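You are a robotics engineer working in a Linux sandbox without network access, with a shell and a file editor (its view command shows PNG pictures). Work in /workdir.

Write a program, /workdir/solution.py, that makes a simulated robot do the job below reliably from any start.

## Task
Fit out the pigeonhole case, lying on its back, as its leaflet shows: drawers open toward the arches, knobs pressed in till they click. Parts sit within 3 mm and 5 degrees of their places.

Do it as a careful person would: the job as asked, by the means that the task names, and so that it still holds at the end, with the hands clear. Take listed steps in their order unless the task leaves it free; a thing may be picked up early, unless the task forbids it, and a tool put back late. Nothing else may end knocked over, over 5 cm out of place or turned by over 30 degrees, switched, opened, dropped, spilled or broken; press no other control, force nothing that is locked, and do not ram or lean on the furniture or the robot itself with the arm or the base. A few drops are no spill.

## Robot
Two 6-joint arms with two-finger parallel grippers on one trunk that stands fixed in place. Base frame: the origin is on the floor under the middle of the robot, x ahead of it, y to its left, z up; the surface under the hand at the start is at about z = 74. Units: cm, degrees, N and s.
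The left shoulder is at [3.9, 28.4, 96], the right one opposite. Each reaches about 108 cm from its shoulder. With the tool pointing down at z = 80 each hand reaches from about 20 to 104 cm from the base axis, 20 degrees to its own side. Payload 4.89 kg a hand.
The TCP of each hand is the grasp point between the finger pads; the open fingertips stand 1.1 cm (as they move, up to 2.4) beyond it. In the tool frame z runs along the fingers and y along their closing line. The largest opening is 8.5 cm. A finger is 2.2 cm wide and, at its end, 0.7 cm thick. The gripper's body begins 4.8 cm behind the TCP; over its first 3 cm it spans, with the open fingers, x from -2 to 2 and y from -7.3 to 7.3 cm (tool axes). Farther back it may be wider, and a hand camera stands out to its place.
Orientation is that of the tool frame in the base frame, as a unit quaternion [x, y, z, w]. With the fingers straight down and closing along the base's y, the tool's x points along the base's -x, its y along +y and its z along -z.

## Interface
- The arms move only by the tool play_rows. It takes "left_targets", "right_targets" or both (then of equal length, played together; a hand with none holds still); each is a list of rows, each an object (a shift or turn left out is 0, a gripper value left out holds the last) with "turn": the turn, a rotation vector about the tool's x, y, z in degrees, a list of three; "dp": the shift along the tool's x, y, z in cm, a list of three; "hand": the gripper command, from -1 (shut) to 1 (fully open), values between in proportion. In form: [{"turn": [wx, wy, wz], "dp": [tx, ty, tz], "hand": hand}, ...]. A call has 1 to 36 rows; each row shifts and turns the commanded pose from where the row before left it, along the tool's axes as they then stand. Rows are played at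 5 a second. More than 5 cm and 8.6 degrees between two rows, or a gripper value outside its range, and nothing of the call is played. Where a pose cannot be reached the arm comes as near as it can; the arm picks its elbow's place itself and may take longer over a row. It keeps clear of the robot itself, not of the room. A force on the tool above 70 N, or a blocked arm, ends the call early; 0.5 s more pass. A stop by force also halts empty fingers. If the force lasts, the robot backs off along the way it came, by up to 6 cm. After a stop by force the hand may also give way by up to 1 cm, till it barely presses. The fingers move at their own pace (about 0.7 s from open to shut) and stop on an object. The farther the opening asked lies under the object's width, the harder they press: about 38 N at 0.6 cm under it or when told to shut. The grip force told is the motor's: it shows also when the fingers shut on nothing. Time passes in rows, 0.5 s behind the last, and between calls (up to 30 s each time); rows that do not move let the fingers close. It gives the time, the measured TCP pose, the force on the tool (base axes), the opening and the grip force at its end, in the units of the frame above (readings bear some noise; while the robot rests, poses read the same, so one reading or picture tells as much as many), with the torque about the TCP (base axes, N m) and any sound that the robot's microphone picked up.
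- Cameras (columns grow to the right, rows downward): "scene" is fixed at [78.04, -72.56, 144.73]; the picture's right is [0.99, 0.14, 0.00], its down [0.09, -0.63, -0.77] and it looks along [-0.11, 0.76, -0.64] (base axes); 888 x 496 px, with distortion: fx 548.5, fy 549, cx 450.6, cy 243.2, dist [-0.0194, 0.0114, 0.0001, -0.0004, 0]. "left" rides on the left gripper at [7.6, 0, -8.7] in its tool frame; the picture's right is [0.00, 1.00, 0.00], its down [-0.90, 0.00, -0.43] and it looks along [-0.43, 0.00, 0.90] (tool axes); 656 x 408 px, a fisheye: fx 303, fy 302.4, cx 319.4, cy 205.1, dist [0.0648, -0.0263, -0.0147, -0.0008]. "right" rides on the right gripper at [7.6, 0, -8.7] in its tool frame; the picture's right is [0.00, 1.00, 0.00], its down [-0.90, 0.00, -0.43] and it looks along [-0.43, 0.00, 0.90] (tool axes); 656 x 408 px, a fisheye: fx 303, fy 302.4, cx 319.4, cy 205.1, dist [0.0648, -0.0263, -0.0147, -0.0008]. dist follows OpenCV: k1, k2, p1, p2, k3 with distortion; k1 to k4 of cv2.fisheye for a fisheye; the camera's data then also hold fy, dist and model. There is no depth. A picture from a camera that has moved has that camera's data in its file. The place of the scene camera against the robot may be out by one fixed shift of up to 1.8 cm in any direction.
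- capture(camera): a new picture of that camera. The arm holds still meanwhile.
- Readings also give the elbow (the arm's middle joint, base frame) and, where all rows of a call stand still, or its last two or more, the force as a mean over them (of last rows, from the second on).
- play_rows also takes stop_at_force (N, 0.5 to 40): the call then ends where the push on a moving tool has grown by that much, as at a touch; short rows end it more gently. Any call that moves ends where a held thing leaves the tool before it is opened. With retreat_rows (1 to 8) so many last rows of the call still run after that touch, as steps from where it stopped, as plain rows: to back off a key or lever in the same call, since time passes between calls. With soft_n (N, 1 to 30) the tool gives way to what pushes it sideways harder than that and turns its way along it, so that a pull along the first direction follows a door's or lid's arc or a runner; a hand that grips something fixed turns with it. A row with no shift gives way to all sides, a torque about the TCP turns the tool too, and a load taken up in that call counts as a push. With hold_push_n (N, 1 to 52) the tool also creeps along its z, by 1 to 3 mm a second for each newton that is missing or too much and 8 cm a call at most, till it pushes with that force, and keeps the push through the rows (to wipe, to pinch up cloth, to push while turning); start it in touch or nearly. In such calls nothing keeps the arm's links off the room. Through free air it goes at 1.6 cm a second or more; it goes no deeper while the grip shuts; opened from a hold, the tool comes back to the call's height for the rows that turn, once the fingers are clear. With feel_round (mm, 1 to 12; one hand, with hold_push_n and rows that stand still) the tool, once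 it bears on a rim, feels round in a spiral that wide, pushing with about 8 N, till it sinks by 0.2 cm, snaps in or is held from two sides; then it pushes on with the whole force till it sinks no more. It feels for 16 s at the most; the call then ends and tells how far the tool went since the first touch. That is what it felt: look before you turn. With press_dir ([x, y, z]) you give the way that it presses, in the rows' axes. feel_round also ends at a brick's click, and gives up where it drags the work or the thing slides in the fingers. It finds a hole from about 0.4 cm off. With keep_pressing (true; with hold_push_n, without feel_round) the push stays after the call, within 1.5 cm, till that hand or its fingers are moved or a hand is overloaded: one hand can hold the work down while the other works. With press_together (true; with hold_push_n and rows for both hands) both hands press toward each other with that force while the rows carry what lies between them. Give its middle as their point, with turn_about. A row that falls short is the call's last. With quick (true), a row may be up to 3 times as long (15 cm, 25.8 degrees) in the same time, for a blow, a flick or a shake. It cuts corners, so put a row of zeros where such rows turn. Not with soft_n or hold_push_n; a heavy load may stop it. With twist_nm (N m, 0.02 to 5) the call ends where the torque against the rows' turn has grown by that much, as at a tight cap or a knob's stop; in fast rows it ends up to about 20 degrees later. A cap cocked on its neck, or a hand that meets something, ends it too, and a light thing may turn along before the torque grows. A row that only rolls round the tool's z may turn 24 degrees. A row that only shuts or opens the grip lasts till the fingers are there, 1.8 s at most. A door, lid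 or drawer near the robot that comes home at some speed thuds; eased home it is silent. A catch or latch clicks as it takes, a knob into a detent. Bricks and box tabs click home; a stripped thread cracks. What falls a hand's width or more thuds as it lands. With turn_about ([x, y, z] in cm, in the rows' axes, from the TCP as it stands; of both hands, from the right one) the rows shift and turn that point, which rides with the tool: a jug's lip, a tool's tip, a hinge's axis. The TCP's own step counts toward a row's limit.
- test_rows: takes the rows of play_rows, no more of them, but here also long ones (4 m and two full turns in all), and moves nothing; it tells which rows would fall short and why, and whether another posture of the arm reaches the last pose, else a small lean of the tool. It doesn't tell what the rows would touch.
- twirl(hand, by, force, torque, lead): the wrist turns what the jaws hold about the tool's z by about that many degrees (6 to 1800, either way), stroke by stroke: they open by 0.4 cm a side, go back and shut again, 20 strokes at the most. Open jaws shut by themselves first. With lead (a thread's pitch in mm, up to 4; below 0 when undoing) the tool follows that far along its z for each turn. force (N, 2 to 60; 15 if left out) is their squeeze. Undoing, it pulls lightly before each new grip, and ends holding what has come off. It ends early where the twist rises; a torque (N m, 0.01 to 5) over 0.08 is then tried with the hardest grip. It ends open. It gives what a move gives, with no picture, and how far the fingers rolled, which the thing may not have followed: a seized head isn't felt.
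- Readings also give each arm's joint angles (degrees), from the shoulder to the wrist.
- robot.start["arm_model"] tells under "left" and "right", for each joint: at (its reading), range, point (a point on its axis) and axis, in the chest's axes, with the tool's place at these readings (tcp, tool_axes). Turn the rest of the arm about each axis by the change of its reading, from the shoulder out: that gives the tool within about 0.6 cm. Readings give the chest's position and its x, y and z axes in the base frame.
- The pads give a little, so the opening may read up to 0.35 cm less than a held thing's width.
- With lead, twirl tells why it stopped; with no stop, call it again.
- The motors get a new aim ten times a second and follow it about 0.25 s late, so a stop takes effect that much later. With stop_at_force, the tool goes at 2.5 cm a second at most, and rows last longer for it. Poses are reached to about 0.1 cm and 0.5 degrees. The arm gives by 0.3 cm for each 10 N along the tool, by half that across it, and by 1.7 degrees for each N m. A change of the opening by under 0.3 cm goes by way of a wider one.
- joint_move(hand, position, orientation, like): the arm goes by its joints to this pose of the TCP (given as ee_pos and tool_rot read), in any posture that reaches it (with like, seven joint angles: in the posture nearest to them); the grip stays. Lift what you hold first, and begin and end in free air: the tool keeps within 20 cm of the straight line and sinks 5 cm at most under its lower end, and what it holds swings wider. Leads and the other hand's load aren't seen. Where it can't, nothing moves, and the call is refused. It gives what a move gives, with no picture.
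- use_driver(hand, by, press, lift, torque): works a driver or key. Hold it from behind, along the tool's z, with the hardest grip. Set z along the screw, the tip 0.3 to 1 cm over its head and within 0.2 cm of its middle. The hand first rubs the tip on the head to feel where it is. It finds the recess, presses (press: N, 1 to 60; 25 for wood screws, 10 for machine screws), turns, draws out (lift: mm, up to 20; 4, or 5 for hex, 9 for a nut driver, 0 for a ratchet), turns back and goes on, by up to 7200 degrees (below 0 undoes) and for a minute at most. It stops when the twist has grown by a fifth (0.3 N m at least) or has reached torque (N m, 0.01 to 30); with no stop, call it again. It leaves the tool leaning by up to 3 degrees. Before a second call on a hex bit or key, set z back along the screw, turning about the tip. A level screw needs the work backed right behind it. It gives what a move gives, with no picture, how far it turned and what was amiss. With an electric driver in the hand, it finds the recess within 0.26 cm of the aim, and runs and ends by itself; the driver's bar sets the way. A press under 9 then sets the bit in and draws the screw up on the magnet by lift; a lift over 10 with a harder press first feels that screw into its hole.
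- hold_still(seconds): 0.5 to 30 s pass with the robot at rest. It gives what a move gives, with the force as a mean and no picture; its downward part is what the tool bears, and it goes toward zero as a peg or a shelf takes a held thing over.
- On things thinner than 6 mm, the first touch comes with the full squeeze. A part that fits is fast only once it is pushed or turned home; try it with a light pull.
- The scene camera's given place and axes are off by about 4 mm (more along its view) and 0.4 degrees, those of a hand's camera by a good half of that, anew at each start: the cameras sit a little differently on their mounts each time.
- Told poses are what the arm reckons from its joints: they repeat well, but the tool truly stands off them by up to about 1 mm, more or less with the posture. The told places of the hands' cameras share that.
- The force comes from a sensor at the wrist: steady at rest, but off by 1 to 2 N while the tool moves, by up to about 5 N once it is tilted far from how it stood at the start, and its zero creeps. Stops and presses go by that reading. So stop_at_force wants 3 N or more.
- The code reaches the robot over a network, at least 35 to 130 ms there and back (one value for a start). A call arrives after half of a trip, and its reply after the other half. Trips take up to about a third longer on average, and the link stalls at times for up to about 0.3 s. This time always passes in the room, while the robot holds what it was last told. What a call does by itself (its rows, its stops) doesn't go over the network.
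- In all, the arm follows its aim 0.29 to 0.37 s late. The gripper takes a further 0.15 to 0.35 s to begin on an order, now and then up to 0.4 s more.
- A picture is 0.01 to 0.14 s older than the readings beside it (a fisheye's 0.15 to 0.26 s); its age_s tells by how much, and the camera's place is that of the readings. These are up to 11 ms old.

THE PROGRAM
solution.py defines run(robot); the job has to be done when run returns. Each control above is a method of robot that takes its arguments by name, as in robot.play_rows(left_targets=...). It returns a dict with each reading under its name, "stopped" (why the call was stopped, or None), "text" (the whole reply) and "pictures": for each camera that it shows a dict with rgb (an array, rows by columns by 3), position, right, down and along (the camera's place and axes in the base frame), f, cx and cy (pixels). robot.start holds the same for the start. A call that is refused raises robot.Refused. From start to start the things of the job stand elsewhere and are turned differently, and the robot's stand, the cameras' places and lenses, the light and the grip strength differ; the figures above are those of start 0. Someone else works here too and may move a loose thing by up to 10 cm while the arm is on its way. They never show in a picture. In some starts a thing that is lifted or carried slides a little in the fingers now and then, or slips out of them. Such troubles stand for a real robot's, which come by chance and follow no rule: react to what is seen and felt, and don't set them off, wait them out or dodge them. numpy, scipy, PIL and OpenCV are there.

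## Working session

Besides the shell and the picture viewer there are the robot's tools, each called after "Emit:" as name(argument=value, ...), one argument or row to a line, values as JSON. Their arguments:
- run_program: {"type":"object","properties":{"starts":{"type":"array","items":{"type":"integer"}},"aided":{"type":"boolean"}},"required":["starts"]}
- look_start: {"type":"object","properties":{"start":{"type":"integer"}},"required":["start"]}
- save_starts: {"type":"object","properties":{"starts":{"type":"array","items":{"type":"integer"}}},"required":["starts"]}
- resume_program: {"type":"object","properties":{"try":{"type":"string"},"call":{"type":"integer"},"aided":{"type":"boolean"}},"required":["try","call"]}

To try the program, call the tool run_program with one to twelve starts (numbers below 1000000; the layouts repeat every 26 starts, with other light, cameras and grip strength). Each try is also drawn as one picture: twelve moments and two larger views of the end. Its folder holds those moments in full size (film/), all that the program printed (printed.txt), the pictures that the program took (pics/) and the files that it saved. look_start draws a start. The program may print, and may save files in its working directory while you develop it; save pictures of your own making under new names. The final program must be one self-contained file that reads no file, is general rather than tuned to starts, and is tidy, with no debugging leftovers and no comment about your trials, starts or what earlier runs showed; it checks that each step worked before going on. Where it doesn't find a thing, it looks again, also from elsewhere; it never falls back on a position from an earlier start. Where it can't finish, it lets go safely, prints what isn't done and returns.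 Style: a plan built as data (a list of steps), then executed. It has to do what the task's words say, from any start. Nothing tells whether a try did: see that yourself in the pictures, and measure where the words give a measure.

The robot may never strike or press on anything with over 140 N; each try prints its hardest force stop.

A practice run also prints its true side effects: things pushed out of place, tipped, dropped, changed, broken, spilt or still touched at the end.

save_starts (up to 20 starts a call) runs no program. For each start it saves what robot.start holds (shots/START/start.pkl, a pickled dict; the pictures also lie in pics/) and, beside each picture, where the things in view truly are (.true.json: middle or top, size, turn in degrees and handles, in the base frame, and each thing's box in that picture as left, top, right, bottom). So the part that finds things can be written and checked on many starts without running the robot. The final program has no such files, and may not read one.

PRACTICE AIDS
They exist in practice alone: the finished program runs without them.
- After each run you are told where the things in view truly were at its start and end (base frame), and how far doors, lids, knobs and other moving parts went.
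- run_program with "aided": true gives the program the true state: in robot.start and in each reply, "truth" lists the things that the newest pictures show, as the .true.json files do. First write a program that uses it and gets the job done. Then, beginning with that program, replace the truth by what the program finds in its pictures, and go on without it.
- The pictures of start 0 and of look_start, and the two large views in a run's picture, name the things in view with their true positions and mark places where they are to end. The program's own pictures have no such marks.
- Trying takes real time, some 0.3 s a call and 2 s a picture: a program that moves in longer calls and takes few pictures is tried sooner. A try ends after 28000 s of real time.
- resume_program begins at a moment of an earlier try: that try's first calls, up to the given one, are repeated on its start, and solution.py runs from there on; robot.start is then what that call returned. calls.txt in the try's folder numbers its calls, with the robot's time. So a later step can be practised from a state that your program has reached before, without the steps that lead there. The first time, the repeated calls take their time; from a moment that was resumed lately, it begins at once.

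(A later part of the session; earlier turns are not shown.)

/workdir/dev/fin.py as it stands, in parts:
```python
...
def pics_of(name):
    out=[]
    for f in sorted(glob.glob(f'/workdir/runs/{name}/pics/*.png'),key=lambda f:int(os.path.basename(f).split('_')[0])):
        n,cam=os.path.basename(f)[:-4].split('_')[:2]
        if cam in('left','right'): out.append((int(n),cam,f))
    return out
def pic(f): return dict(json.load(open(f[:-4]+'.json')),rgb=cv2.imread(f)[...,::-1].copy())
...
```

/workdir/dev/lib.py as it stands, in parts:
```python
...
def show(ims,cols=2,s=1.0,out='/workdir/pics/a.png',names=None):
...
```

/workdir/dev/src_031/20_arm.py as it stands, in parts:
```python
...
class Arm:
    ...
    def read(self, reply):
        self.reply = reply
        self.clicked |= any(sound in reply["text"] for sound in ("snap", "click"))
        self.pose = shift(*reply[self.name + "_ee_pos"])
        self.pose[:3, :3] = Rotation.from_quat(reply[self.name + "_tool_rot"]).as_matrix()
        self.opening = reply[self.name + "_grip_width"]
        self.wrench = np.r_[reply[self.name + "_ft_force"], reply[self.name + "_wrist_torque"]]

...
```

View /workdir/runs/031_start121/film.png

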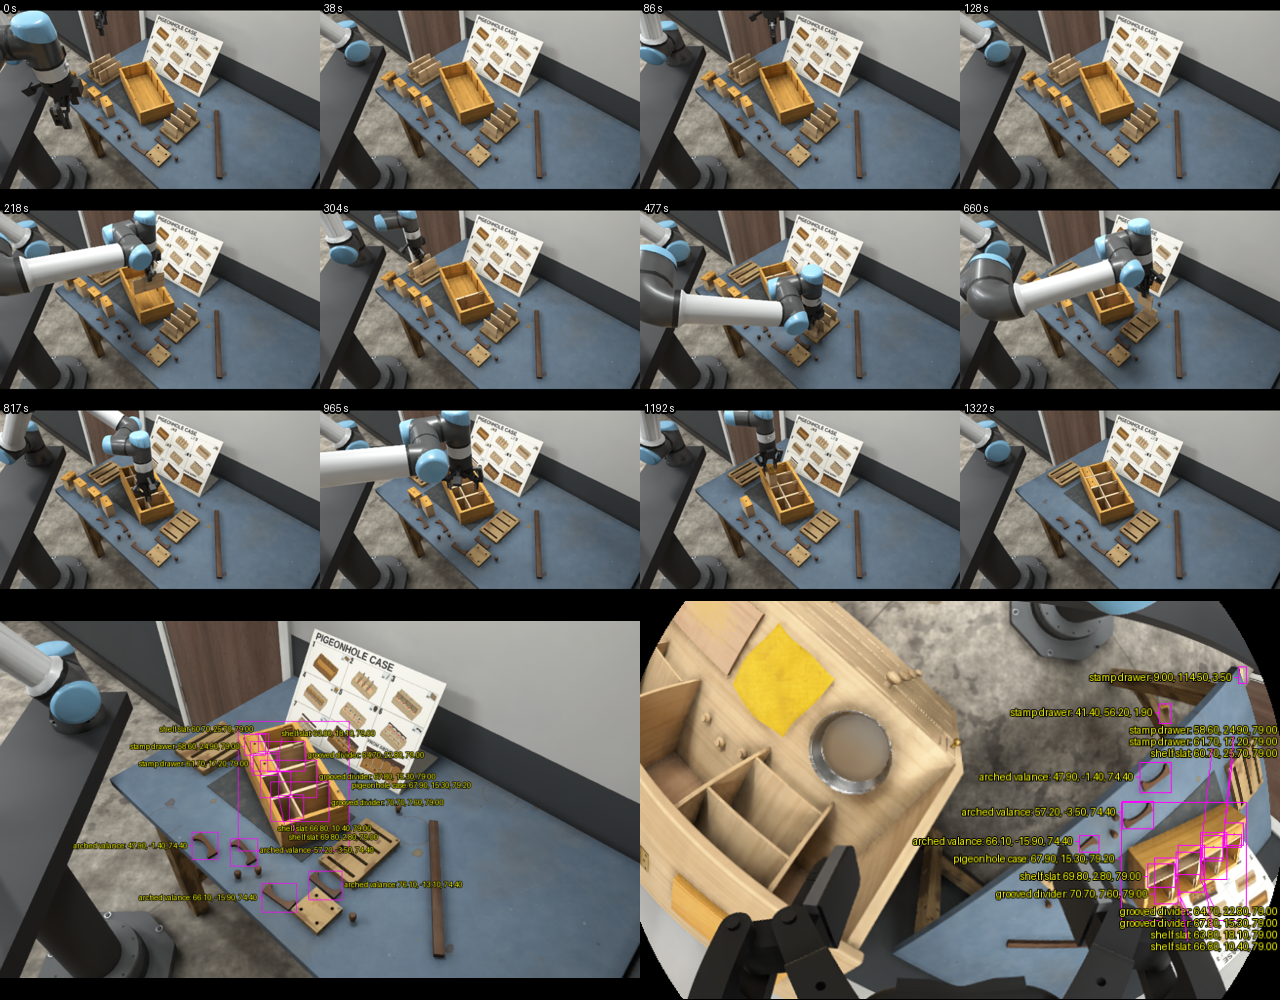

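```bash
cd /workdir; python dev/fin.py 3 0.7 031_start121:69,70,71,72,73,75; sed -n 495,520p runs/031_start121/calls.txt | cut -c1-220; grep -n "def inland" -A32 src/60_bench.py; grep -n "def lift" -B2 -A45 src/80_fitter.py
```

```text
495 819.9 s play_rows
496 821.2 s play_rows
497 822.1 s play_rows
498 824.0 s play_rows
499 825.1 s hold_still
500 825.2 s capture
501 826.2 s play_rows
502 830.0 s play_rows
503 830.9 s play_rows
504 832.0 s hold_still
505 832.1 s capture
506 836.5 s play_rows
507 837.6 s hold_still
508 837.7 s capture
509 838.7 s play_rows
510 839.6 s play_rows
511 840.5 s play_rows
512 841.4 s play_rows
513 842.3 s play_rows
514 844.4 s play_rows
515 845.6 s hold_still
516 845.7 s capture
517 851.0 s play_rows
518 852.9 s play_rows
519 853.9 s play_rows
520 856.8 s play_rows
59:    def inland(self, arm, pose):
60-        """The pose with the load drawn in from the table's edges, as far as there is room."""
61-        x, y, _ = moved(inverse(self.table), (pose @ arm.load.pose)[:3, 3])
62-        way = self.table[:3, :2] @ (np.clip(x, 15, self.length - 15) - x, max(15 - y, 0))
63-        around = stack(self.room, self.boxes(), *[one.parked for one in self.arms if one is not arm])
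64-        for step in line(pose, shift(*way) @ pose, 1.0):
65-            top = arm.lifted(step, arm.opening, arm.load.boxes)
66-            if not (arm.reaches(step) and arm.reaches(top)) or np.hypot(*(top - step)[:2, 3]) > 0.1:
67-                break
68-            movers = [stack(arm.boxes(one, arm.opening), one @ arm.load.boxes)
69-                      for one in (step, *line(step, top))]
70-            if gaps(stack(*movers), around).min() < 1.2:
71-                break
72-            pose = step
73-        return pose
74-
75-    def nearest(self, point):
76-        return sorted(self.arms, key=lambda arm: np.hypot(*(point[:2] - arm.base[:2])))
77-
78-    def look_at(self, arm, point, height, yaws, leans=(0, 15, 30)):
79-        """Takes a picture of a point from above, if the hand can get there."""
80-        for lean, yaw in itertools.product(leans, yaws):
81-            pose = down(0, 0, height, yaw, lean)
82-            camera = pose @ arm.mount
83-            sight = camera[:3, :3] @ (0, -0.24, 1)
84-            spot = camera[:3, 3] + sight * (point[2] - camera[2, 3]) / sight[2]
85-            pose = shift(*(point - spot)[:2]) @ pose
86-            if arm.reaches(pose) and self.clearance(arm, [pose]) > 1.5:
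87-                self.travel(arm, pose)
88-                self.views.append(arm.look())
89-                return self.views[-1:]
90-        return []
91-
68-        bench.things.remove(part)
69-
70:    def lift(self, move):
71-        """Raises the part to carrying height, but not right by the table's edge."""
72-        arm, clear = move.arm, shift(z=2.5) @ move.arm.pose
73-        inner = clear if move.part.kind.rack else self.bench.inland(arm, clear)
74-        inward = line(clear, inner, 1.5) if distance(clear, inner) > 0.1 else []
75-        arm.play(line(arm.pose, clear, 0.5) + inward
76-                 + line(inner, arm.lifted(inner, move.grip.opening, arm.load.boxes), 1.5))
77-        self.check_held(move)
78-
79-    def pass_on(self, move):
80-        """Holds the part out for the other hand to take; the hand that is then empty leaves."""
81-        bench, part, empty = self.bench, move.part, move.sequel
82-        bench.travel(move.arm, move.goal @ inverse(move.arm.load.pose))
83-        self.check_held(move)
84-        self.in_hand(move, move.arm.look(), True)
85-        part.pose, bench.active = move.arm.pose @ move.arm.load.pose, None
86-        bench.things.append(part)
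87-        try:
88-            self.take_hold(move.sequel)
89-            move.arm.load, empty = None, move
90-        finally:
91-            bench.things = [thing for thing in bench.things if thing is not part]
92-            empty.arm.grip(empty.grip.opening)
93-            empty.arm.move(empty.arm.pose @ shift(z=-5), 1.0)
94-            bench.travel(empty.arm, empty.arm.rest)
95-            bench.active, = [arm for arm in bench.arms if arm is not empty.arm]
96-
97-    @staticmethod
98-    def holds(move):
99-        return abs(move.arm.opening + 0.05 - move.grip.width) < move.grip.slack
100-
101-    def check_held(self, move):
102-        if not self.holds(move):
103-            raise Trouble(f"the {move.part.kind.name} is not in the fingers")
104-
105-    def in_hand(self, move, view, doubtful):
106-        """Measures how the part sits in the fingers: it may have slid or swung round."""
107-        kind, pivot, others = move.part.kind, move.grip.pivot, self.bench.boxes()
108-        last, spread = view.hand @ move.arm.load.pose, (0.02, 0.03, 0.06, kind is KNOB, 1, 0)
109-        slides, pitches = [(0, z) for z in np.arange(0, min(move.grip.depth, 1.1), 0.25)], [0]
110-        if doubtful:
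111-            slides += [(x, 0) for x in (-0.6, -0.3, 0.3, 0.6)]
112-            pitches += [-2.5, 2.5, -5, 5, -8, 8]
113-        tried = []
114-        for (x, z), pitch in itertools.product(slides, pitches):
115-            guess = shift(z=-z) @ last @ pivot @ shift(x) @ turn(y=pitch) @ inverse(pivot)
```

View /workdir/pics/a.png

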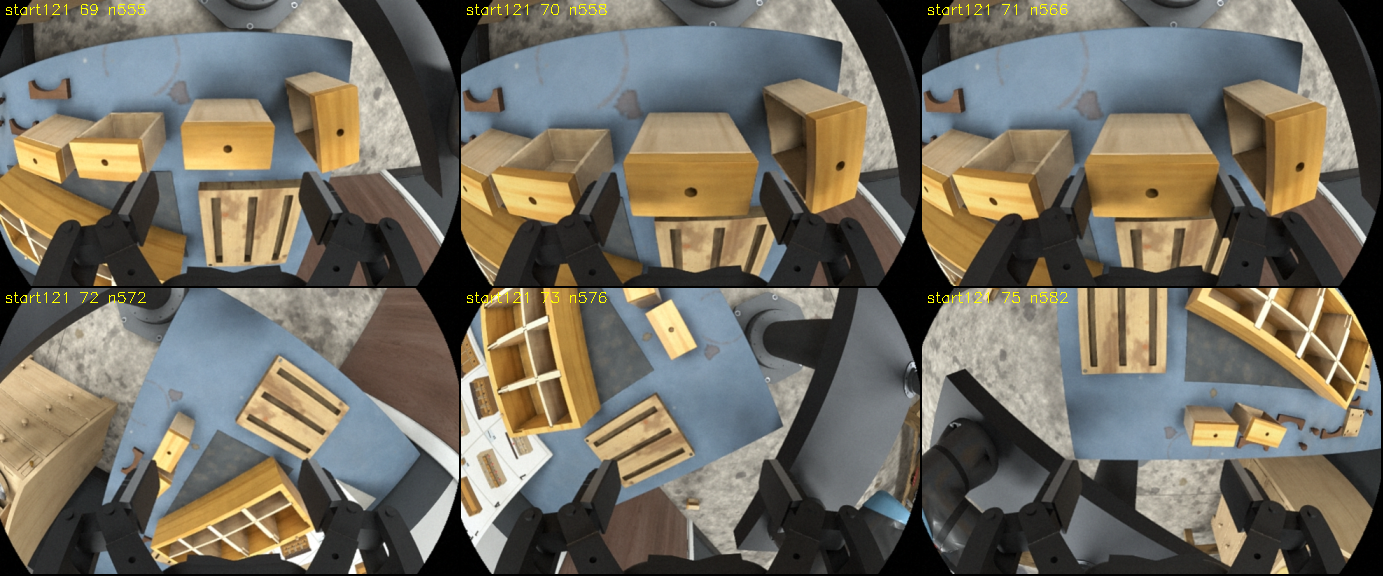

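```bash
cd /workdir; sed -n 521,545p runs/031_start121/calls.txt | cut -c1-220; cat src/60_bench.py; cat src/80_fitter.py
```

```text
521 857.9 s hold_still
522 858.0 s capture
523 863.1 s play_rows
524 864.5 s hold_still
525 864.6 s capture
526 867.5 s play_rows
527 868.6 s hold_still
528 868.7 s capture
529 875.9 s play_rows
530 877.0 s hold_still
531 877.1 s capture
532 879.5 s play_rows
533 880.5 s hold_still
534 880.7 s capture
535 884.8 s play_rows
536 885.9 s hold_still
537 886.0 s capture
538 889.1 s play_rows
539 890.2 s hold_still
540 890.4 s capture
541 893.5 s play_rows
542 894.6 s hold_still
543 894.7 s capture
544 897.9 s play_rows
545 899.0 s hold_still
# ------------------------------------------------------- the table and what stands on it

class Bench:
    """Knows where things stand, and takes the hands among them."""

    def __init__(self, robot):
        self.arms = [Arm(robot, "left"), Arm(robot, "right")]
        self.views = [View(robot.start["pictures"][arm.name], arm) for arm in self.arms]
        self.room = stack(box((-20, 14), (-55, 55), (0, 95)))
        self.unknown = stack(box((22, 150), (-150, 150), (0, TABLE + 27.5)))
        self.things, self.slots, self.calibrated, self.surveys = [], {}, [], itertools.count()
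        self.case = self.table = self.length = self.active = None

    def loose(self, kind):
        return [thing for thing in self.things if thing.kind is kind and not thing.fitted]

    def boxes(self, *without):
        return stack(*[thing.boxes for thing in self.things if thing not in without])

    # ---- moving

    def clearance(self, arm, poses):
        """The least room that the arm and its load have at these poses."""
        other, = [one for one in self.arms if one is not arm]
        parked = other.rest if self.active else other.pose
        movers = stack(*[arm.boxes(pose, arm.opening) for pose in poses],
                       *[pose @ arm.load.boxes for pose in poses if arm.load])
        return gaps(movers, stack(self.room, self.unknown, self.boxes(),
                                  other.boxes(parked, other.opening))).min()

    def route(self, arm, goal):
        """Poses on a clear way to the goal, no higher and no longer than it need be."""
        ways = []
        for via, height in itertools.product(([], [arm.rest]), (0, 18, 24, 30, 36, 42)):
            leave, arrive = (arm.raised(end, TABLE + height - end[2, 3]) for end in (arm.pose, goal))
            stops = [arm.pose, leave, *via, arrive, goal]
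            if any(arm.joints(stop) is None for stop in stops):
                continue
            way = [pose for a, b in zip(stops, stops[1:]) if not np.allclose(a, b)
                   for pose in arm.swept(a, b)] or [goal]
            room = self.clearance(arm, way[1:] or way)
            if room > min(2.5, self.clearance(arm, [goal]) - 0.3):
                return way
            ways.append((room, way))
        room, way = max(ways, key=lambda entry: entry[0], default=(0, None))
        if room < 0.4:
            raise Trouble(f"no clear way for the {arm.name} hand")
        return way

    def travel(self, arm, goal):
        """Takes one hand to the goal; the other one waits by its shoulder."""
        if self.active not in (None, arm):
            self.travel(self.active, self.active.rest)
        self.active = self.active and arm
        arm.play(self.route(arm, goal))
        if distance(arm.pose, goal) > 1.5:
            raise Trouble(f"the {arm.name} hand did not get where it was sent")

    def inland(self, arm, pose):
        """The pose with the load drawn in from the table's edges, as far as there is room."""
        x, y, _ = moved(inverse(self.table), (pose @ arm.load.pose)[:3, 3])
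        way = self.table[:3, :2] @ (np.clip(x, 15, self.length - 15) - x, max(15 - y, 0))
        around = stack(self.room, self.boxes(), *[one.parked for one in self.arms if one is not arm])
        for step in line(pose, shift(*way) @ pose, 1.0):
            top = arm.lifted(step, arm.opening, arm.load.boxes)
            if not (arm.reaches(step) and arm.reaches(top)) or np.hypot(*(top - step)[:2, 3]) > 0.1:
                break
            movers = [stack(arm.boxes(one, arm.opening), one @ arm.load.boxes)
                      for one in (step, *line(step, top))]
            if gaps(stack(*movers), around).min() < 1.2:
                break
            pose = step
        return pose

    def nearest(self, point):
        return sorted(self.arms, key=lambda arm: np.hypot(*(point[:2] - arm.base[:2])))

    def look_at(self, arm, point, height, yaws, leans=(0, 15, 30)):
        """Takes a picture of a point from above, if the hand can get there."""
        for lean, yaw in itertools.product(leans, yaws):
            pose = down(0, 0, height, yaw, lean)
            camera = pose @ arm.mount
            sight = camera[:3, :3] @ (0, -0.24, 1)
            spot = camera[:3, 3] + sight * (point[2] - camera[2, 3]) / sight[2]
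            pose = shift(*(point - spot)[:2]) @ pose
            if arm.reaches(pose) and self.clearance(arm, [pose]) > 1.5:
                self.travel(arm, pose)
                self.views.append(arm.look())
                return self.views[-1:]
        return []

    # ---- getting to know the place

    def explore(self):
        for arm in self.arms:
            arm.play(arm.swept(arm.pose, down(*arm.pose[:2, 3] * 0.95, TABLE + 39)))
        for arm in self.arms:
            self.travel(arm, arm.rest)
        self.active = self.arms[0]
        self.find_case()
        self.find_table()
        del self.views[:2]
        for _ in range(3):
            self.survey()
            if self.find_leaflet():
                break
        else:
            raise Trouble("the leaflet was not found")
        for arm in {view.arm: None for view in self.views}:
            self.calibrate(arm)

    def find_case(self):
        grid = Grid(np.eye(4), (20, 105), (-90, 60), 1.0)
        inside = np.mgrid[-16:17, -8:9].reshape(2, -1).T
        around = walk(rectangle(42, 25), 0.5)[0]
        for y in (25, -30, 0, -60, None):
            image = grid.slice(self.views, RIM - 4, orange, 1)
            score, rough = grid.match([(image, inside, 1), (image, around, -0.5)], range(0, 180, 5))[0]
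            if score > 0.5 and self.fit_case(shift(z=RIM) @ rough):
                return
            if y is not None:
                spot = np.array([60, y, TABLE])
                self.look_at(self.nearest(spot)[0], spot, TABLE + 40, (0, 30, -30))
        raise Trouble("the case was not found")

    def fit_case(self, rough):
        """Looks at the case from above and fits its rim; the first time, either way round."""
        centre, first = rough[:3, 3], self.case is None
        arm = self.nearest(centre)[0]
        ahead = np.degrees(np.arctan2(*(centre - arm.base)[1::-1]))
        views = [view for x, yaw in ((-6, -110), (6, -20), (-6, 70), (6, 150)) for view in
                 self.look_at(arm, moved(rough, (x, 0, 0)), TABLE + 31.5, [ahead + yaw])]
        grid = Grid(rough, (-30, 30), (-21, 21), 0.25)
        image = grid.slice(views, RIM, lit_wood)
        inside, outside = CASE.shape.pattern(0.4)
        _, pose = grid.match([(image, inside, 1), (image, outside, -1)], np.arange(-30, 31, 1.5))[0]
        mount, tried = arm.mount, []
        for _ in range(4):
            pose, support = fit(views, CASE.shape, pose @ turn(z=180 * first), (0.5, 0.5, 0, 0, 0, 1),
                                reaches=(9, 6, 4, 3, 2), calibrate=[arm] * first)
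            tried.append((support, pose, arm.mount))
        support, pose, arm.mount = max([*tried, (0.8 if first else 0.5, None, mount)],
                                       key=lambda entry: entry[0])
        if pose is not None:
            self.place_case(pose)
        return pose is not None

    def place_case(self, pose):
        """Notes where the case stands; what is fitted in it goes along."""
        if self.case is None:
            self.case = Thing(CASE, pose, True)
            self.things.append(self.case)
        change = pose @ inverse(self.case.pose)
        for thing in self.things:
            if thing.fitted:
                thing.pose = change @ thing.pose

    def find_table(self):
        """Finds the table's frame: x runs along its front edge, from its left corner."""
        centre = self.case.pose[:3, 3]
        grid = Grid(shift(*centre), (-70, 70), (-70, 70), 1.0)
        blue = grid.slice(self.views, TABLE, table_top, 2).ravel()
        blue, points = np.maximum(blue, 0.3 * blue), grid.points(TABLE).reshape(-1, 3) - centre
        fits = []
        for yaw in np.arange(-170, -10) + round(np.degrees(np.arctan2(centre[1], centre[0]))):
            x, y, _ = moved(turn(z=-yaw), points).T
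            total = np.histogram2d(x, y, 200, [(-100, 100)] * 2, weights=blue)[0].cumsum(0).cumsum(1)
            strips = total[:, TABLE_DEPTH:] - total[:, :-TABLE_DEPTH]
            front = np.argmax((strips[115:].max(0) - strips[:85].min(0))[50:90]) + 50
            left, right = strips[:85, front].argmin(), strips[115:, front].argmax() + 115
            fits.append((strips[right, front] - strips[left, front], yaw, left, right, front))
        _, yaw, left, right, front = max(fits)
        self.table = shift(*centre[:2]) @ turn(z=yaw) @ shift(left - 99, front - 99, TABLE)
        self.length = right - left
        self.room = stack(self.room, self.table @ FURNITURE)

    def survey(self):
        """Photographs the table round the case, from other spots each time."""
        turn_no = next(self.surveys)
        middle = moved(inverse(self.table), self.case.pose[:3, 3])[0]
        main = self.nearest(self.case.pose[:3, 3])[0]
        xs = [x for x in middle + np.arange(-45, 55, 18) - 9 * (turn_no % 2)
              if 0 < x < self.length]
        spots = [(x, 9 + 6 * turn_no % 12, 40) for x in xs] + [(x, 35 - 6 * turn_no % 12, -40)
                                                              for x in xs[::-1]]
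        for arm in self.nearest(self.case.pose[:3, 3])[::-1]:
            for k, (x, y, yaw) in enumerate(spots):
                spot = moved(self.table, (x, y, 3))
                near = np.hypot(*(spot - main.base)[:2]) < 80
                if arm is (main if near else self.nearest(spot)[0]):
                    back = heading(self.table) + 90
                    ahead = np.degrees(np.arctan2(*(spot - arm.base)[1::-1]))
                    self.look_at(arm, spot, TABLE + 30.5,
                                 (back + yaw * (-1) ** (k + turn_no), back, ahead))

    def find_leaflet(self):
        grid = Grid(self.table, (-10, self.length), (25, TABLE_DEPTH + 10), 0.6)
        xs, layers = np.linspace(-19.5, 19.5, 27), []
        for height in (0.5, 5, 10, 15):
            image = grid.slice(self.views, TABLE + height, paper, 2)
            y = max(1, height * np.tan(np.radians(30)))
            layers += [(image, np.c_[xs, 0 * xs + y], 1),
                       (image, np.array([(x, y) for x in (-23, -22, 22, 23)]), -0.3)]
        layers.append((layers[0][0], np.c_[xs, 0 * xs - 1], -1))
        score, pose = grid.match(layers, np.arange(-39, 40, 1.5))[0]
        if score < 1.5:
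            return False
        pose, _ = fit(self.views, LEAFLET.shape, pose @ shift(-0.4, 0.6) @ EASEL, (1, 1, 0, 0, 0, 2),
                      self.boxes(), (14, 9, 6, 4, 3, 2), pivot=inverse(EASEL))
        note("leaflet", score, _)
        self.things.append(Thing(LEAFLET, pose))
        self.unknown = stack(self.table @ box((0, self.length), (0, TABLE_DEPTH), (0, 10.2)))
        return True

    def calibrate(self, arm):
        """Finds how the camera sits on the hand, from pictures of the case's rim."""
        if arm in self.calibrated:
            return
        ahead = np.degrees(np.arctan2(*(self.case.pose[:3, 3] - arm.base)[1::-1]))
        views = []
        for x, height, yaw, lean in ((-9, 18, -125, 0), (9, 18, -60, 0), (0, 27, -15, 12),
                                     (-9, 17, 20, 12), (9, 24, 70, 0), (0, 18, 130, 0)):
            views += self.look_at(arm, moved(self.case.pose, (x, 0, 0)), TABLE + height,
                                  ahead + yaw * np.array([1, 0.7, 0.4, 0]), (lean, lean + 15))
        pose, support = fit(views, CASE.shape, self.case.pose, (0.5, 0.5, 0, 0, 0, 1),
                            reaches=(9, 6, 4, 3, 2), calibrate=[arm])
        if support < 0.6:
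            raise Trouble(f"the {arm.name} camera could not be calibrated")
        self.place_case(pose)
        self.calibrated.append(arm)


# -------------------------------------------------------------------- fitting the parts

# Ways to try a part that does not go in: along x, along y, and with its ends swung apart.
SHAKES = [(0, 0, 1), (0, 0, -1), (0, 1, 0), (0, -1, 0), (1, 0, 0), (-1, 0, 0), (0, 0, 0)]
NUDGES = [(0, 0, 0), (0, 0, 0), *SHAKES, (0, 1, 1), (0, -1, -1), (0, 1, -1), (0, -1, 1)]
HOVER = 1.3     # a part is aimed from this far over where it meets the case


def nudge(kind, way, size):
    x, y, swing = np.array(way) * size
    return shift(x, y) @ turn(z=np.degrees(swing / max(kind.length / 2, 4.5)))


class Fitter:
    """Works through the plan, one part at a time."""

    def __init__(self, bench):
        self.bench, self.finder, self.planner = bench, Finder(bench), Planner(bench)

    # ---- taking a part up and setting it down

    @staticmethod
    def just_over(part, grasp, opening):
        """The pose over a grasp, along the pads, at which the fingertips are clear of the part."""
        rise = UP - grasp[:3, 1] * grasp[2, 1]
        depth = highest(part.boxes) - lowest(grasp @ hand_boxes(round(opening, 1))[:2])
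        return shift(*rise / rise[2] * (depth + 1.1)) @ grasp

    def take_hold(self, move):
        """Looks at the part on the way down to it, and grips it."""
        bench, arm, part, grip = self.bench, move.arm, move.part, move.grip
        kind, others, views = part.kind, bench.boxes(part), []
        if kind is CORNICE and move.place is not None:
            for x in (-13, 13):
                views += bench.look_at(arm, moved(part.pose, (x, 0, 0)), TABLE + 18,
                                       heading(part.pose) + np.array([90, -90, 45, -45, 0, 180]))
        grasp = part.pose @ grip.swing @ move.hold
        bench.travel(arm, arm.lifted(self.just_over(part, grasp, grip.opening), grip.opening))
        arm.grip(grip.opening)
        for descend in (True, False):
            views.append(arm.look())
            pose, support = self.finder.measure(views, kind, part.pose, others, 6)
            near = fit(views[-1:], kind.shape, pose, (0.1, 0.1, 0.1, 0, 0, 0), others, (3,))[0]
            seen = agreement(views[-1], kind.shape, near, others)
            note("pick", support, seen, as_step(inverse(part.pose) @ pose))
            if support < 0.33 or seen < 0.25:
                raise Trouble(f"the {kind.name} is not where it was")
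            part.pose = pose
            grasp = pose @ grip.swing @ move.hold
            if descend:
                near = self.just_over(part, grasp, grip.opening)
                over = arm.lifted(near, grip.opening)
< truncated lines 310-368 >
...r x in (-0.6, -0.3, 0.3, 0.6)]
            pitches += [-2.5, 2.5, -5, 5, -8, 8]
        tried = []
        for (x, z), pitch in itertools.product(slides, pitches):
            guess = shift(z=-z) @ last @ pivot @ shift(x) @ turn(y=pitch) @ inverse(pivot)
            pose = fit([view], kind.shape, guess, spread, others, (4, 3, 2), pivot=pivot)[0]
            doubt = 0.15 * bool(x or z) + 0.015 * abs(pitch)
            tried.append((agreement(view, kind.shape, pose, others) - doubt, pose))
        _, pose = max(tried, key=lambda entry: entry[0])
        note("held", _, tried[0][0], as_step(inverse(last @ pivot) @ pose @ pivot))
        move.arm.load.pose = inverse(view.hand) @ pose

    def let_go(self, move):
        """Opens the fingers and raises them just over the part."""
        arm, part = move.arm, move.part
        part.pose, arm.load = arm.pose @ arm.load.pose, None
        self.bench.things.append(part)
        arm.grip(move.grip.opening)
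        arm.move(shift(z=0.4) @ self.just_over(part, arm.pose, move.grip.opening), 1.0)

    def set_down(self, move, spot):
        """Puts the part on the table, or back into its rack."""
        arm, kind = move.arm, move.part.kind
        entry = 1.5 if kind.rack else 0.2
        over = shift(z=entry + HOVER) @ spot @ inverse(arm.load.pose)
        self.bench.travel(arm, arm.lifted(over, move.grip.opening, arm.load.boxes))
        self.check_held(move)
        arm.move(over, 0.5, stop_at_force=5)
        self.feel_in(arm, spot, entry, -0.3)
        self.check_held(move)
        self.let_go(move)
        move.part.pose = spot

    # ---- putting it in

    def sight(self, view, place):
        """Measures the case anew, and the parts round a place; returns where the part belongs."""
        bench, case, kind = self.bench, self.bench.case, view.arm.load.kind
        blockers = stack(view.hand @ view.arm.load.boxes,
                         *[thing.boxes for thing in bench.things if thing.kind is KNOB])
        pose, support = fit([view], CASE.shape, case.pose, (0.15, 0.15, 0, 0, 0, 0.4), blockers)
        note("case", support, as_step(inverse(case.pose) @ pose))
        if support < 0.35:
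            raise Trouble("the case is not where it was")
        bench.place_case(pose)
        home = case.pose @ place
        if kind is KNOB:
            front = case.pose @ shift(*place[:2, 3])
            pose, _ = fit([view], DRAWER_FRONT, front, (0.1, 0.1, 0, 0, 0, 0.5), blockers, (4, 3, 2))
            note("front", _, as_step(inverse(front) @ pose))
            return shift(*(pose - front)[:3, 3]) @ home
        if kind not in (SLAT, DRAWER, VALANCE):
            return home
        plays = np.zeros((2, 2))        # how the dividers on either side sit in their grooves
        for thing in bench.things:
            aside = moved(inverse(home), thing.pose[:3, 3])[0]
            if thing.kind is DIVIDER and abs(aside) < 5:
                thing.pose, _ = fit([view], DIVIDER_EDGE, thing.pose, (0.05, 0.1, 0, 0, 0, 0.2),
                                    blockers, (4, 3, 2))
                x, y, _ = moved(inverse(case.pose), thing.pose[:3, 3])
                plays[int(aside > 0)] = np.clip((x - 8.2 * round(x / 8.2), y + 0.2), -0.12, 0.12)
                note("  divider", _, x, y)
        plays[:, 1] *= 1 if kind is SLAT else 0.5
        return home @ shift(*plays.mean(0)) @ turn(z=np.degrees((plays[1, 1] - plays[0, 1]) / 7.8))

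    @staticmethod
    def feel_in(arm, home, entry, end):
        """Lowers the part from `entry` to `end` over its home, giving way where it is pushed.

        Where it stops short it is shaken a little.  Returns how high it has come to rest.
        """
        kind = arm.load.kind
        foot, aim = (pose @ shift(z=-kind.height) for pose in (arm.load.pose, home))
        start = shift(z=entry + 0.3) @ aim @ inverse(foot)
        arm.move(shift(z=max(0, arm.pose[2, 3] - start[2, 3])) @ start, 0.5)
        if arm.move(start, 0.1, stop_at_force=3.5):
            return (arm.pose @ foot - aim)[2, 3]
        arm.settle(start, foot)
        arm.wait()
        free, touched, heights, shakes = arm.wrench, False, [], 0
        for _ in range(70):
            now = arm.pose @ foot
            height = now[2, 3] - aim[2, 3]
            force, twist, pivoting = arm.contact(free, now[:3, 3])
            guided = height < entry - 1
            firm, press = (6, force[2]) if guided else (3, max(force[2], pivoting / 5.5))
            note("   feel", as_step(inverse(aim) @ now), force, twist, pivoting)
            heights = heights + [height] if press > 0.6 * firm else []
            stalled = len(heights) > 2 and heights[-3] - height < 0.04
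            far_in = height < max(end + 0.15, 0.15, entry - 3)
            if height < end + 0.05 or (stalled and (shakes > 1 or far_in)):
                break
            if stalled:
                note("   shake")
                shakes, heights = shakes + 1, []
                arm.step(*[now @ nudge(kind, way, 0.1 + 0.06 * shakes) @ inverse(foot)
                           for way in SHAKES for _ in range(2)])
                continue
            touched = touched or press > 1.5 or height < entry - 0.3
            if touched:
                push = np.r_[force[:2], 0.6 * twist / max(kind.length / 2, 6)]
                give = 0.03 * (push - push.clip(-0.35, 0.35)).clip(-3, 3)
                goal = shift(*give[:2]) @ now @ nudge(kind, (0, 0, 1), give[2].clip(-0.04, 0.04))
            else:
                goal = now @ as_pose(0.7 * as_step(inverse(now) @ shift(z=height) @ aim))
            if guided and height > max(end, 0) + 0.9 and press < 4:
                goal = shift(z=-min(2.5, height - max(end, 0) - 0.3)) @ goal
                if arm.play(line(arm.pose, goal @ inverse(foot), 0.3) + [goal @ inverse(foot)] * 2,
                            stop_at_force=8):
                    return (arm.pose @ foot - aim)[2, 3]
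            else:
                pace = 0.2 if height < entry - 0.35 and press < 1.2 else 0.03 * (firm + 0.5 - press)
                arm.step(shift(z=-np.clip(pace, -0.05, height - end)) @ goal @ inverse(foot))
        return height

    def insert(self, move):
        """Brings the part over its place, aims it by sight and feels it in."""
        bench, arm, kind = self.bench, move.arm, move.part.kind
        turned = turn(z=45 * round((heading(move.goal) - heading(bench.case.pose)) / 45))
        home, nudges = bench.case.pose @ move.place @ turned, iter(NUDGES)

        def tool(height):
            return shift(z=height) @ home @ inverse(arm.load.pose)

        bench.travel(arm, arm.lifted(tool(kind.entry + 2.5), move.grip.opening, arm.load.boxes))
        for attempt in range(len(NUDGES) + 1):
            self.check_held(move)
            view = arm.look()
            self.in_hand(move, view, attempt > 1)
            home = self.sight(view, move.place) @ turned
            if not attempt:
                arm.move(tool(kind.entry + HOVER), 0.5, stop_at_force=6)
                continue
            arm.clicked, way = False, next(nudges)
            end, deep = move.proud or -0.3, 0.33
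            if kind.flush:      # it is in once the fingertips are down on the rim
                end = RIM - lowest(tool(0) @ hand_boxes(move.grip.width)[:2])
                deep = end + 0.16
            height = self.feel_in(arm, home @ nudge(kind, way, 0.22), kind.entry, end)
            note("rest", way, end, height)
            if height < max(kind.entry - 3, deep) or arm.clicked:
                self.check_held(move)
                return home
            if height > kind.entry + 0.2:       # it hangs lower than was thought
                arm.load.pose, height = arm.load.pose @ shift(z=kind.entry - height), kind.entry
                nudges = iter(NUDGES)
            arm.move(shift(z=kind.entry + HOVER - height) @ arm.pose, 0.4)
        raise Trouble(f"the {kind.name} does not go in")

    @staticmethod
    def click_in(arm):
        """Presses the knob harder and harder till it clicks."""
        for force in (8, 14, 22, 30):
            if arm.clicked:
                return
            arm.play([arm.pose] * 6, hold_push_n=force, press_dir=(-arm.pose[2, :3]).tolist())
            note("press", force, arm.pose[2, 3], arm.wrench)
        if not arm.clicked:
            raise Trouble("the knob does not click")

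    @staticmethod
    def push_home(arm, kind, home):
        """Pushes a part down with the shut fingers; returns how far over its home they meet it."""
        arm.grip(0)
        corner = shift(1.1 * np.clip(-10 * arm.pose[2, 0], -1, 1), 0, fingertip(0))
        goal = shift(*moved(home, kind.thumb) - (arm.pose @ corner)[:3, 3]) @ arm.pose
        arm.move(shift(z=arm.pose[2, 3] - goal[2, 3]) @ goal)
        for size, force in ((0, 4), (0.15, 6), (0.3, 10), (0.45, 15))[:4 if kind.tall else 2]:
            if size:
                arm.step(*[shift(*home[:3, :2] @ way[:2] * size) @ arm.pose
                           for way in SHAKES[2:] for _ in range(2)])
            arm.move(shift(z=goal[2, 3] - 0.45 - arm.pose[2, 3]) @ arm.pose, 0.15, stop_at_force=force)
            height = arm.pose[2, 3] - goal[2, 3]
            note("push", height, arm.wrench)
            if height < 0.2:
                break
        arm.move(shift(z=3) @ arm.pose, 1.5)
        return height

    def in_sight(self, arm, part):
        """Whether a picture shows the part where it has been put; else one from elsewhere."""
        bench = self.bench
        arm.move(arm.lifted(arm.pose, WIDE_OPEN), 1.5)
        arm.grip(WIDE_OPEN)
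        for yaw in (None, 0, 90):
            views = [arm.look()] if yaw is None else bench.look_at(
                arm, part.pose[:3, 3], TABLE + 20, heading(bench.case.pose) + yaw + np.array([0, 180]))
            _, support = fit(views, part.kind.shape, part.pose, (0.1, 0.1, 0, 0, 0, 0.5),
                             bench.boxes(part), (4, 3, 2))
            note("in sight", yaw, support, as_step(inverse(part.pose) @ _))
            if support > 0.25:
                return True
        return False

    def fit_in(self, move):
        """Fits the part that is in the fingers, and checks by touch and sight that it is home."""
        bench, arm, part, kind = self.bench, move.arm, move.part, move.part.kind
        home = self.insert(move)
        if kind is KNOB:
            self.click_in(arm)
        self.let_go(move)
        if slope(-arm.pose[:3, 2]) > 52:
            bench.travel(arm, shift(z=3) @ arm.pose @ turn(y=-40 * np.sign(arm.pose[2, 0])))
        height = 0.0 if kind is KNOB else self.push_home(arm, kind, home)
        part.pose = home if height < 0.25 else shift(z=height) @ home
        note("placed", height)
        if height < -0.3 or not self.in_sight(arm, part):
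            raise Trouble(f"the {kind.name} is not in its place")
        part.fitted = height < 0.25     # one that has stuck is taken out and fitted again

    # ---- one step of the plan

    def withdraw(self, arm):
        arm.move(arm.lifted(arm.pose, arm.opening, arm.load.boxes if arm.load else stack()), 1.5)

    def look_again(self, part):
        """Forgets where a part was thought to be, and finds it anew."""
        self.bench.things = [thing for thing in self.bench.things if thing is not part]
        self.finder.seek(part.kind, np.r_[(part.pose @ part.kind.middle)[:2, 3], TABLE + 3])

    def carry_out(self, move):
        for leg in filter(None, (move.sequel, move)):
            self.bench.calibrate(leg.arm)
        # A fallen part may settle when let go; but the cornice on its side hides which way it faces.
        unsure = move.part.tilt > 2 and not (move.sequel and move.part.tilt > 135)
        self.take_hold(move)
        self.lift(move)
        if move.sequel:
            self.pass_on(move)
            move = move.sequel
        if move.place is None:
            self.set_down(move, move.goal)
        else:
            self.fit_in(move)
        self.withdraw(move.arm)
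        if unsure and move.place is None:
            self.look_again(move.part)

    def recover(self, move):
        """After a mishap: empties the hand, and finds again what may have moved."""
        if move.sequel and move.sequel.arm.load:
            move = move.sequel
        arm, part = move.arm, move.part
        if arm.load and self.holds(move):
            self.withdraw(arm)
            self.set_down(move, self.planner.parking(move))
            self.withdraw(arm)
            self.bench.fit_case(self.bench.case.pose)
            return
        if arm.load:
            part.pose, arm.load = arm.pose @ arm.load.pose, None
        arm.grip(move.grip.opening)
        self.withdraw(arm)
        if not part.fitted:
            self.look_again(part)

    def work(self, kind, places):
        """Fits a part of this kind in each of the places, and strikes those off."""
        self.finder.take_stock(kind)
        failed = None
        for _ in range(3 * len(places) + 6):
            move = failed or self.planner.plan(kind, places)
            note("recover" if failed else "move", kind.name, move.place is None or move.place[0, 3], move.arm.name, move.part.pose[:3, 3], move.part.tilt, move.grip, heading(move.hold), slope(-(move.part.pose @ move.hold)[:3, 2]), move.cost)
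            try:
                (self.recover if failed else self.carry_out)(move)
                failed = None
            except Trouble as trouble:
                note("trouble", trouble)
                failed = move
                self.planner.shunned.append(move)
            if move.part.fitted:
                places[:] = [place for place in places if place is not move.place]
            if not places:
                return
        raise Trouble(f"too much went wrong with the {kind.name}")

    def stand_clear(self):
        """Lowers what is still held till it rests, lets go, and takes the hands away."""
        for arm in self.bench.arms:
            with contextlib.suppress(Trouble):
                if arm.load:
                    drop = lowest(arm.pose @ arm.load.boxes) - TABLE
                    arm.move(shift(z=-drop) @ arm.pose, 0.5, stop_at_force=4)
                    arm.grip(min(WIDE_OPEN, arm.opening + 1.4))
                    arm.load = None
                self.withdraw(arm)
                if distance(arm.pose, arm.rest) > 2:
                    self.bench.travel(arm, arm.rest)


def run(robot):
    bench = Bench(robot)
    fitter = Fitter(bench)
    steps = [(kind, list(places)) for kind, places in PLAN]
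    try:
        bench.explore()
        fitter.finder.take_stock(DIVIDER, SLAT, DRAWER, HOLDER, CORNICE, VALANCE, KNOB)
        for kind, places in steps:
            fitter.work(kind, places)
    except Trouble as trouble:
        print(f"Stopped: {trouble}.  Not fitted:",
              ", ".join(f"{len(places)} x {kind.name}" for kind, places in steps if places))
    fitter.stand_clear()
```

```bash
cd /workdir; cat src/20_arm.py
```

```text
# ------------------------------------------------------------------------------- robot

UPPER_ARM, FOREARM, WRIST_SIDE, WRIST_LINK, HAND_LENGTH = 42.5, 39.2, 13.4, 10.0, 24.2
JOINT_LOW = np.array([-150, -60, 12, -75, 25, -171])
JOINT_HIGH = np.array([150, 105, 157, 40, 155, 171])
WIDE_OPEN = 8.5
CARRY = TABLE + 13.0
SENSOR = 14.5       # how far behind the tool point the force is measured


def down(x, y, z, yaw=0.0, lean=0.0):
    """The fingers point down, the camera looks toward `yaw`; `lean` tips them that way."""
    return shift(x, y, z) @ turn(z=yaw) @ turn(y=180 - lean)


def fingertip(opening):
    """How far the fingertips stand beyond the tool point."""
    return np.sqrt(5.7 ** 2 - (opening / 2 - 0.6) ** 2) - 3.268


@functools.lru_cache(maxsize=None)
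def hand_boxes(opening):
    """The gripper in the tool frame: two fingertips, two fingers, links, body, camera."""
    half, end = opening / 2, fingertip(opening)
    elbow = np.array([half + 3.1, end - 4.1])
    knuckle = np.array([6.2 + 0.07 * opening, -5.8 - 0.3 * opening])
    dy, dz = knuckle - elbow
    link = (shift(0, *elbow) @ turn(x=np.degrees(np.arctan2(dz, dy)))
            @ box((-2, 2), (0, np.hypot(dy, dz)), (-2, 0)))
    side = stack(box((-1.1, 1.1), (half, half + 0.8), (end - 0.7, end)),
                 box((-1.1, 1.1), (half, half + 1.25), (end - 3.8, end - 0.7)),
                 box((-2, 2), (half, half + 3.1), (-8.5, end - 3.8)), link)
    return stack(np.stack([side, np.diag([1, -1, 1, 1]) @ side], 1),
                 box((-2, 2), (-3.9, 3.9), (-8.5, -4.8)),
                 box((-3.8, 3.8), (-3.8, 3.8), (-HAND_LENGTH - 5, -8.3)),
                 box((-5.7, 10.3), (-2, 2), (-11.8, -7.9)))


class Arm:
    """One arm with its gripper and camera."""

    def __init__(self, robot, name):
        self.robot, self.name = robot, name
        self.side = 1 if name == "left" else -1
        self.base = np.array(robot.start["chest position"]) + [6.0, 42.0 * self.side, 0.0]
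        self.clicked = False
        self.read(robot.start)
        self.mount = inverse(self.pose) @ View.told_pose(robot.start["pictures"][name])
        self.rest = down(self.base[0] + 30, self.base[1] + 4 * self.side, TABLE + 44)
        self.parked = self.boxes(self.rest, WIDE_OPEN)
        self.load = None        # the part in the fingers, with its pose in the tool's frame

    def read(self, reply):
        self.reply = reply
        self.clicked |= any(sound in reply["text"] for sound in ("snap", "click"))
        self.pose = shift(*reply[self.name + "_ee_pos"])
        self.pose[:3, :3] = Rotation.from_quat(reply[self.name + "_tool_rot"]).as_matrix()
        self.opening = reply[self.name + "_grip_width"]
        self.wrench = np.r_[reply[self.name + "_ft_force"], reply[self.name + "_wrist_torque"]]

    def joints(self, pose):
        """Swing, shoulder, elbow, pitch, side tilt and roll for a pose; None if out of reach."""
        x, _, z, point = pose[:3].T
        wrist = point - HAND_LENGTH * z - self.base
        radius = np.hypot(*wrist[:2])
        if radius <= WRIST_SIDE:
            return None
        swing = np.arctan2(wrist[1], wrist[0]) + np.arcsin(WRIST_SIDE * self.side / radius)
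        out = np.array([np.cos(swing), np.sin(swing), 0])
        pitch = np.arctan2(-z @ out, -z[2])
        tilt = np.arccos(self.side * (z[0] * out[1] - z[1] * out[0]))
        link = np.cos(pitch) * out - [0, 0, np.sin(pitch)]
        ahead, up = (wrist - WRIST_LINK * link) @ out, (wrist - WRIST_LINK * link)[2]
        bend = (ahead ** 2 + up ** 2 - UPPER_ARM ** 2 - FOREARM ** 2) / (2 * UPPER_ARM * FOREARM)
        if abs(bend) > 1:
            return None
        elbow = np.arccos(bend)
        shoulder = np.arctan2(ahead, up) - np.arctan2(FOREARM * np.sin(elbow),
                                                      UPPER_ARM + FOREARM * bend)
        roll = np.arctan2(link @ pose[:3, 1], -link @ x)
        return np.degrees([swing, shoulder, elbow, pitch, tilt, roll])

    def reaches(self, pose):
        joints = self.joints(pose)
        return joints is not None and bool(np.all((joints > JOINT_LOW) & (joints < JOINT_HIGH)))

    def raised(self, pose, rise):
        """The pose so much higher, drawn in or pushed out as far as the arm's reach asks."""
        pose = shift(z=max(0, rise)) @ pose
        home = self.base[:2] - pose[:2, 3]
        way = np.sign(np.hypot(*home) - 50) * unit(home)
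        shifted = (shift(*way * k) @ pose for k in np.arange(0, 3 + min(rise, 22), 0.5))
        return next(filter(self.reaches, shifted), pose)

    def lifted(self, pose, opening, load=stack()):
        """The pose above at which hand and load pass over all that is on the table."""
        return self.raised(pose, CARRY - lowest(pose @ stack(hand_boxes(round(opening, 1)), load)))

    def frames(self, joints):
        """The frames of the forearm's end, the wrist and the tool."""
        swing, shoulder, elbow, pitch, tilt, roll = joints
        forearm = (shift(*self.base) @ turn(z=swing) @ turn(y=shoulder) @ shift(z=UPPER_ARM)
                   @ turn(y=elbow) @ shift(z=FOREARM))
        wrist = forearm @ turn(y=pitch - shoulder - elbow) @ shift(y=-WRIST_SIDE * self.side)
        tool = (wrist @ shift(WRIST_LINK) @ turn(x=self.side * (tilt - 90)) @ turn(y=180)
                @ turn(z=roll) @ shift(z=HAND_LENGTH))
        return forearm, wrist, tool

    def link_boxes(self, pose):
        forearm, wrist, _ = self.frames(self.joints(pose))
        return stack(forearm @ box((-3.6, 3.6), (-3.6, 3.6), (-FOREARM - 4, 0)),
                     forearm @ box((-4.5, 4.5), (-5.5, 5.5), (-8, 4.5)),
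                     wrist @ box((-5.5, WRIST_LINK), (-4.5, 4.5), (-4.5, 4.5)),
                     wrist @ box((-4.5, 4.5), (0, WRIST_SIDE * self.side), (-4.5, 4.5)))

    def boxes(self, pose, opening):
        return stack(pose @ hand_boxes(round(opening, 1)), self.link_boxes(pose))

    def swept(self, start, goal):
        """Poses one row apart on the joints' straight way, slow at both ends."""
        first, last = self.joints(start), self.joints(goal)
        fine = [self.frames(first + (last - first) * t)[2] for t in np.linspace(0, 1, 9)]
        steps = np.array([as_step(inverse(a) @ b) for a, b in zip(fine, fine[1:])])
        count = 8 * max(np.linalg.norm(steps[:, :3], axis=1).max() / 3.2,
                        np.linalg.norm(steps[:, 3:], axis=1).max() / 6.0)
        count = int(np.ceil(count)) + 1
        even = np.arange(1, count + 1) / count
        eased = even - 0.25 * np.sin(2 * np.pi * even) / (2 * np.pi)
        return [self.frames(first + (last - first) * t)[2] for t in eased]

    def play(self, poses, opening=None, **options):
        """Moves through the poses; returns why it stopped early, if it did."""
        steps = [as_step(inverse(a) @ b) for a, b in zip([self.pose, *poses], poses)]
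        rows = [{"dp": step[:3].tolist(), "turn": step[3:].tolist()} for step in steps]
        if opening is not None:
            rows[0]["hand"] = float(np.clip(2 * opening / WIDE_OPEN - 1, -1, 1))
        for first in range(0, len(rows), 36):
            try:
                self.read(self.robot.play_rows(**{self.name + "_targets": rows[first:first + 36]},
                                               **options))
            except self.robot.Refused as refusal:
                raise Trouble(f"the {self.name} arm refused to move ({refusal})") from None
            if "blocked" in self.reply["text"]:
                raise Trouble(f"the {self.name} arm was blocked")
            if self.reply["stopped"]:
                break
        return self.reply["stopped"]

    def move(self, goal, pace=3.0, **options):
        return self.play(line(self.pose, goal, pace), **options)

    def step(self, *poses):
        """Moves and then rests for a moment, which steadies the force that is read."""
        self.play([*poses, poses[-1], poses[-1]])

    def settle(self, goal, point=np.eye(4)):
        """Takes out what friction in the joints has left of a point's way to its goal."""
        for _ in range(5):
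            left = as_step(inverse(self.pose @ point) @ goal @ point)
            if np.linalg.norm(left[:3]) < 0.05 and np.linalg.norm(left[3:]) < 0.25:
                break
            self.move(self.pose @ point @ as_pose(0.8 * left) @ inverse(point))

    def contact(self, free, point):
        """What bears on a point of the load, against the reading `free` taken in the air.

        Returns the force, the twist about the upright through the point (N cm) and the torque
        about the closing line.  The force reading wanders by a newton, the torque about the
        sensor hardly at all, so only what both bear out is believed.
        """
        force, torque = np.split((self.wrench - free) * (1, 1, 1, 100, 100, 100), 2)
        behind = -SENSOR * self.pose[:3, 2]
        lever = self.pose[:3, 3] + behind - point
        at_sensor = torque - np.cross(behind, force)
        at_point = at_sensor + np.cross(lever, force)
        levered = force - np.cross(at_point, lever) / (lever @ lever)
        return (np.r_[np.median([0 * force, force, levered], 0)[:2], force[2]], at_point[2],
                min(abs(np.array([torque, at_sensor]) @ self.pose[:3, 1])))

    def grip(self, opening):
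        self.play([self.pose], opening)

    def wait(self, seconds=0.5):
        self.read(self.robot.hold_still(seconds=seconds))

    def look(self):
        self.wait()
        return View(self.robot.capture(camera=self.name)["pictures"][self.name], self)
```

```bash
cd /workdir; cat > dev/ends.py <<'E'
exec(open('/workdir/dev/fin.py').read().split("if __name__")[0])
ims=[];names=[]
for r in sys.argv[3:]:
    P=pics_of(r);ims.append(pic(P[-1][2])['rgb']);names.append(r[4:])
show(ims,int(sys.argv[1]),float(sys.argv[2]),names=names)
E
python dev/ends.py 3 0.75 031_start120 031_start122 031_start123 031_start125 031_start126 031_start127 031_start128 031_start129 031_start130 031_start131; for n in 120 122 123 125 126 127 128 129 130 131; do echo "$n: $(cat runs/031_start$n/printed.txt)"; done; python -c "
import cv2,glob
print(cv2.imread(sorted(glob.glob('runs/031_start120/film/*'))[-1]).shape)"
```

```text
120: 
122: 
123: 
125: 
126: 
127: 
128: 
129: 
130: 
131: 
(400, 640, 3)
```

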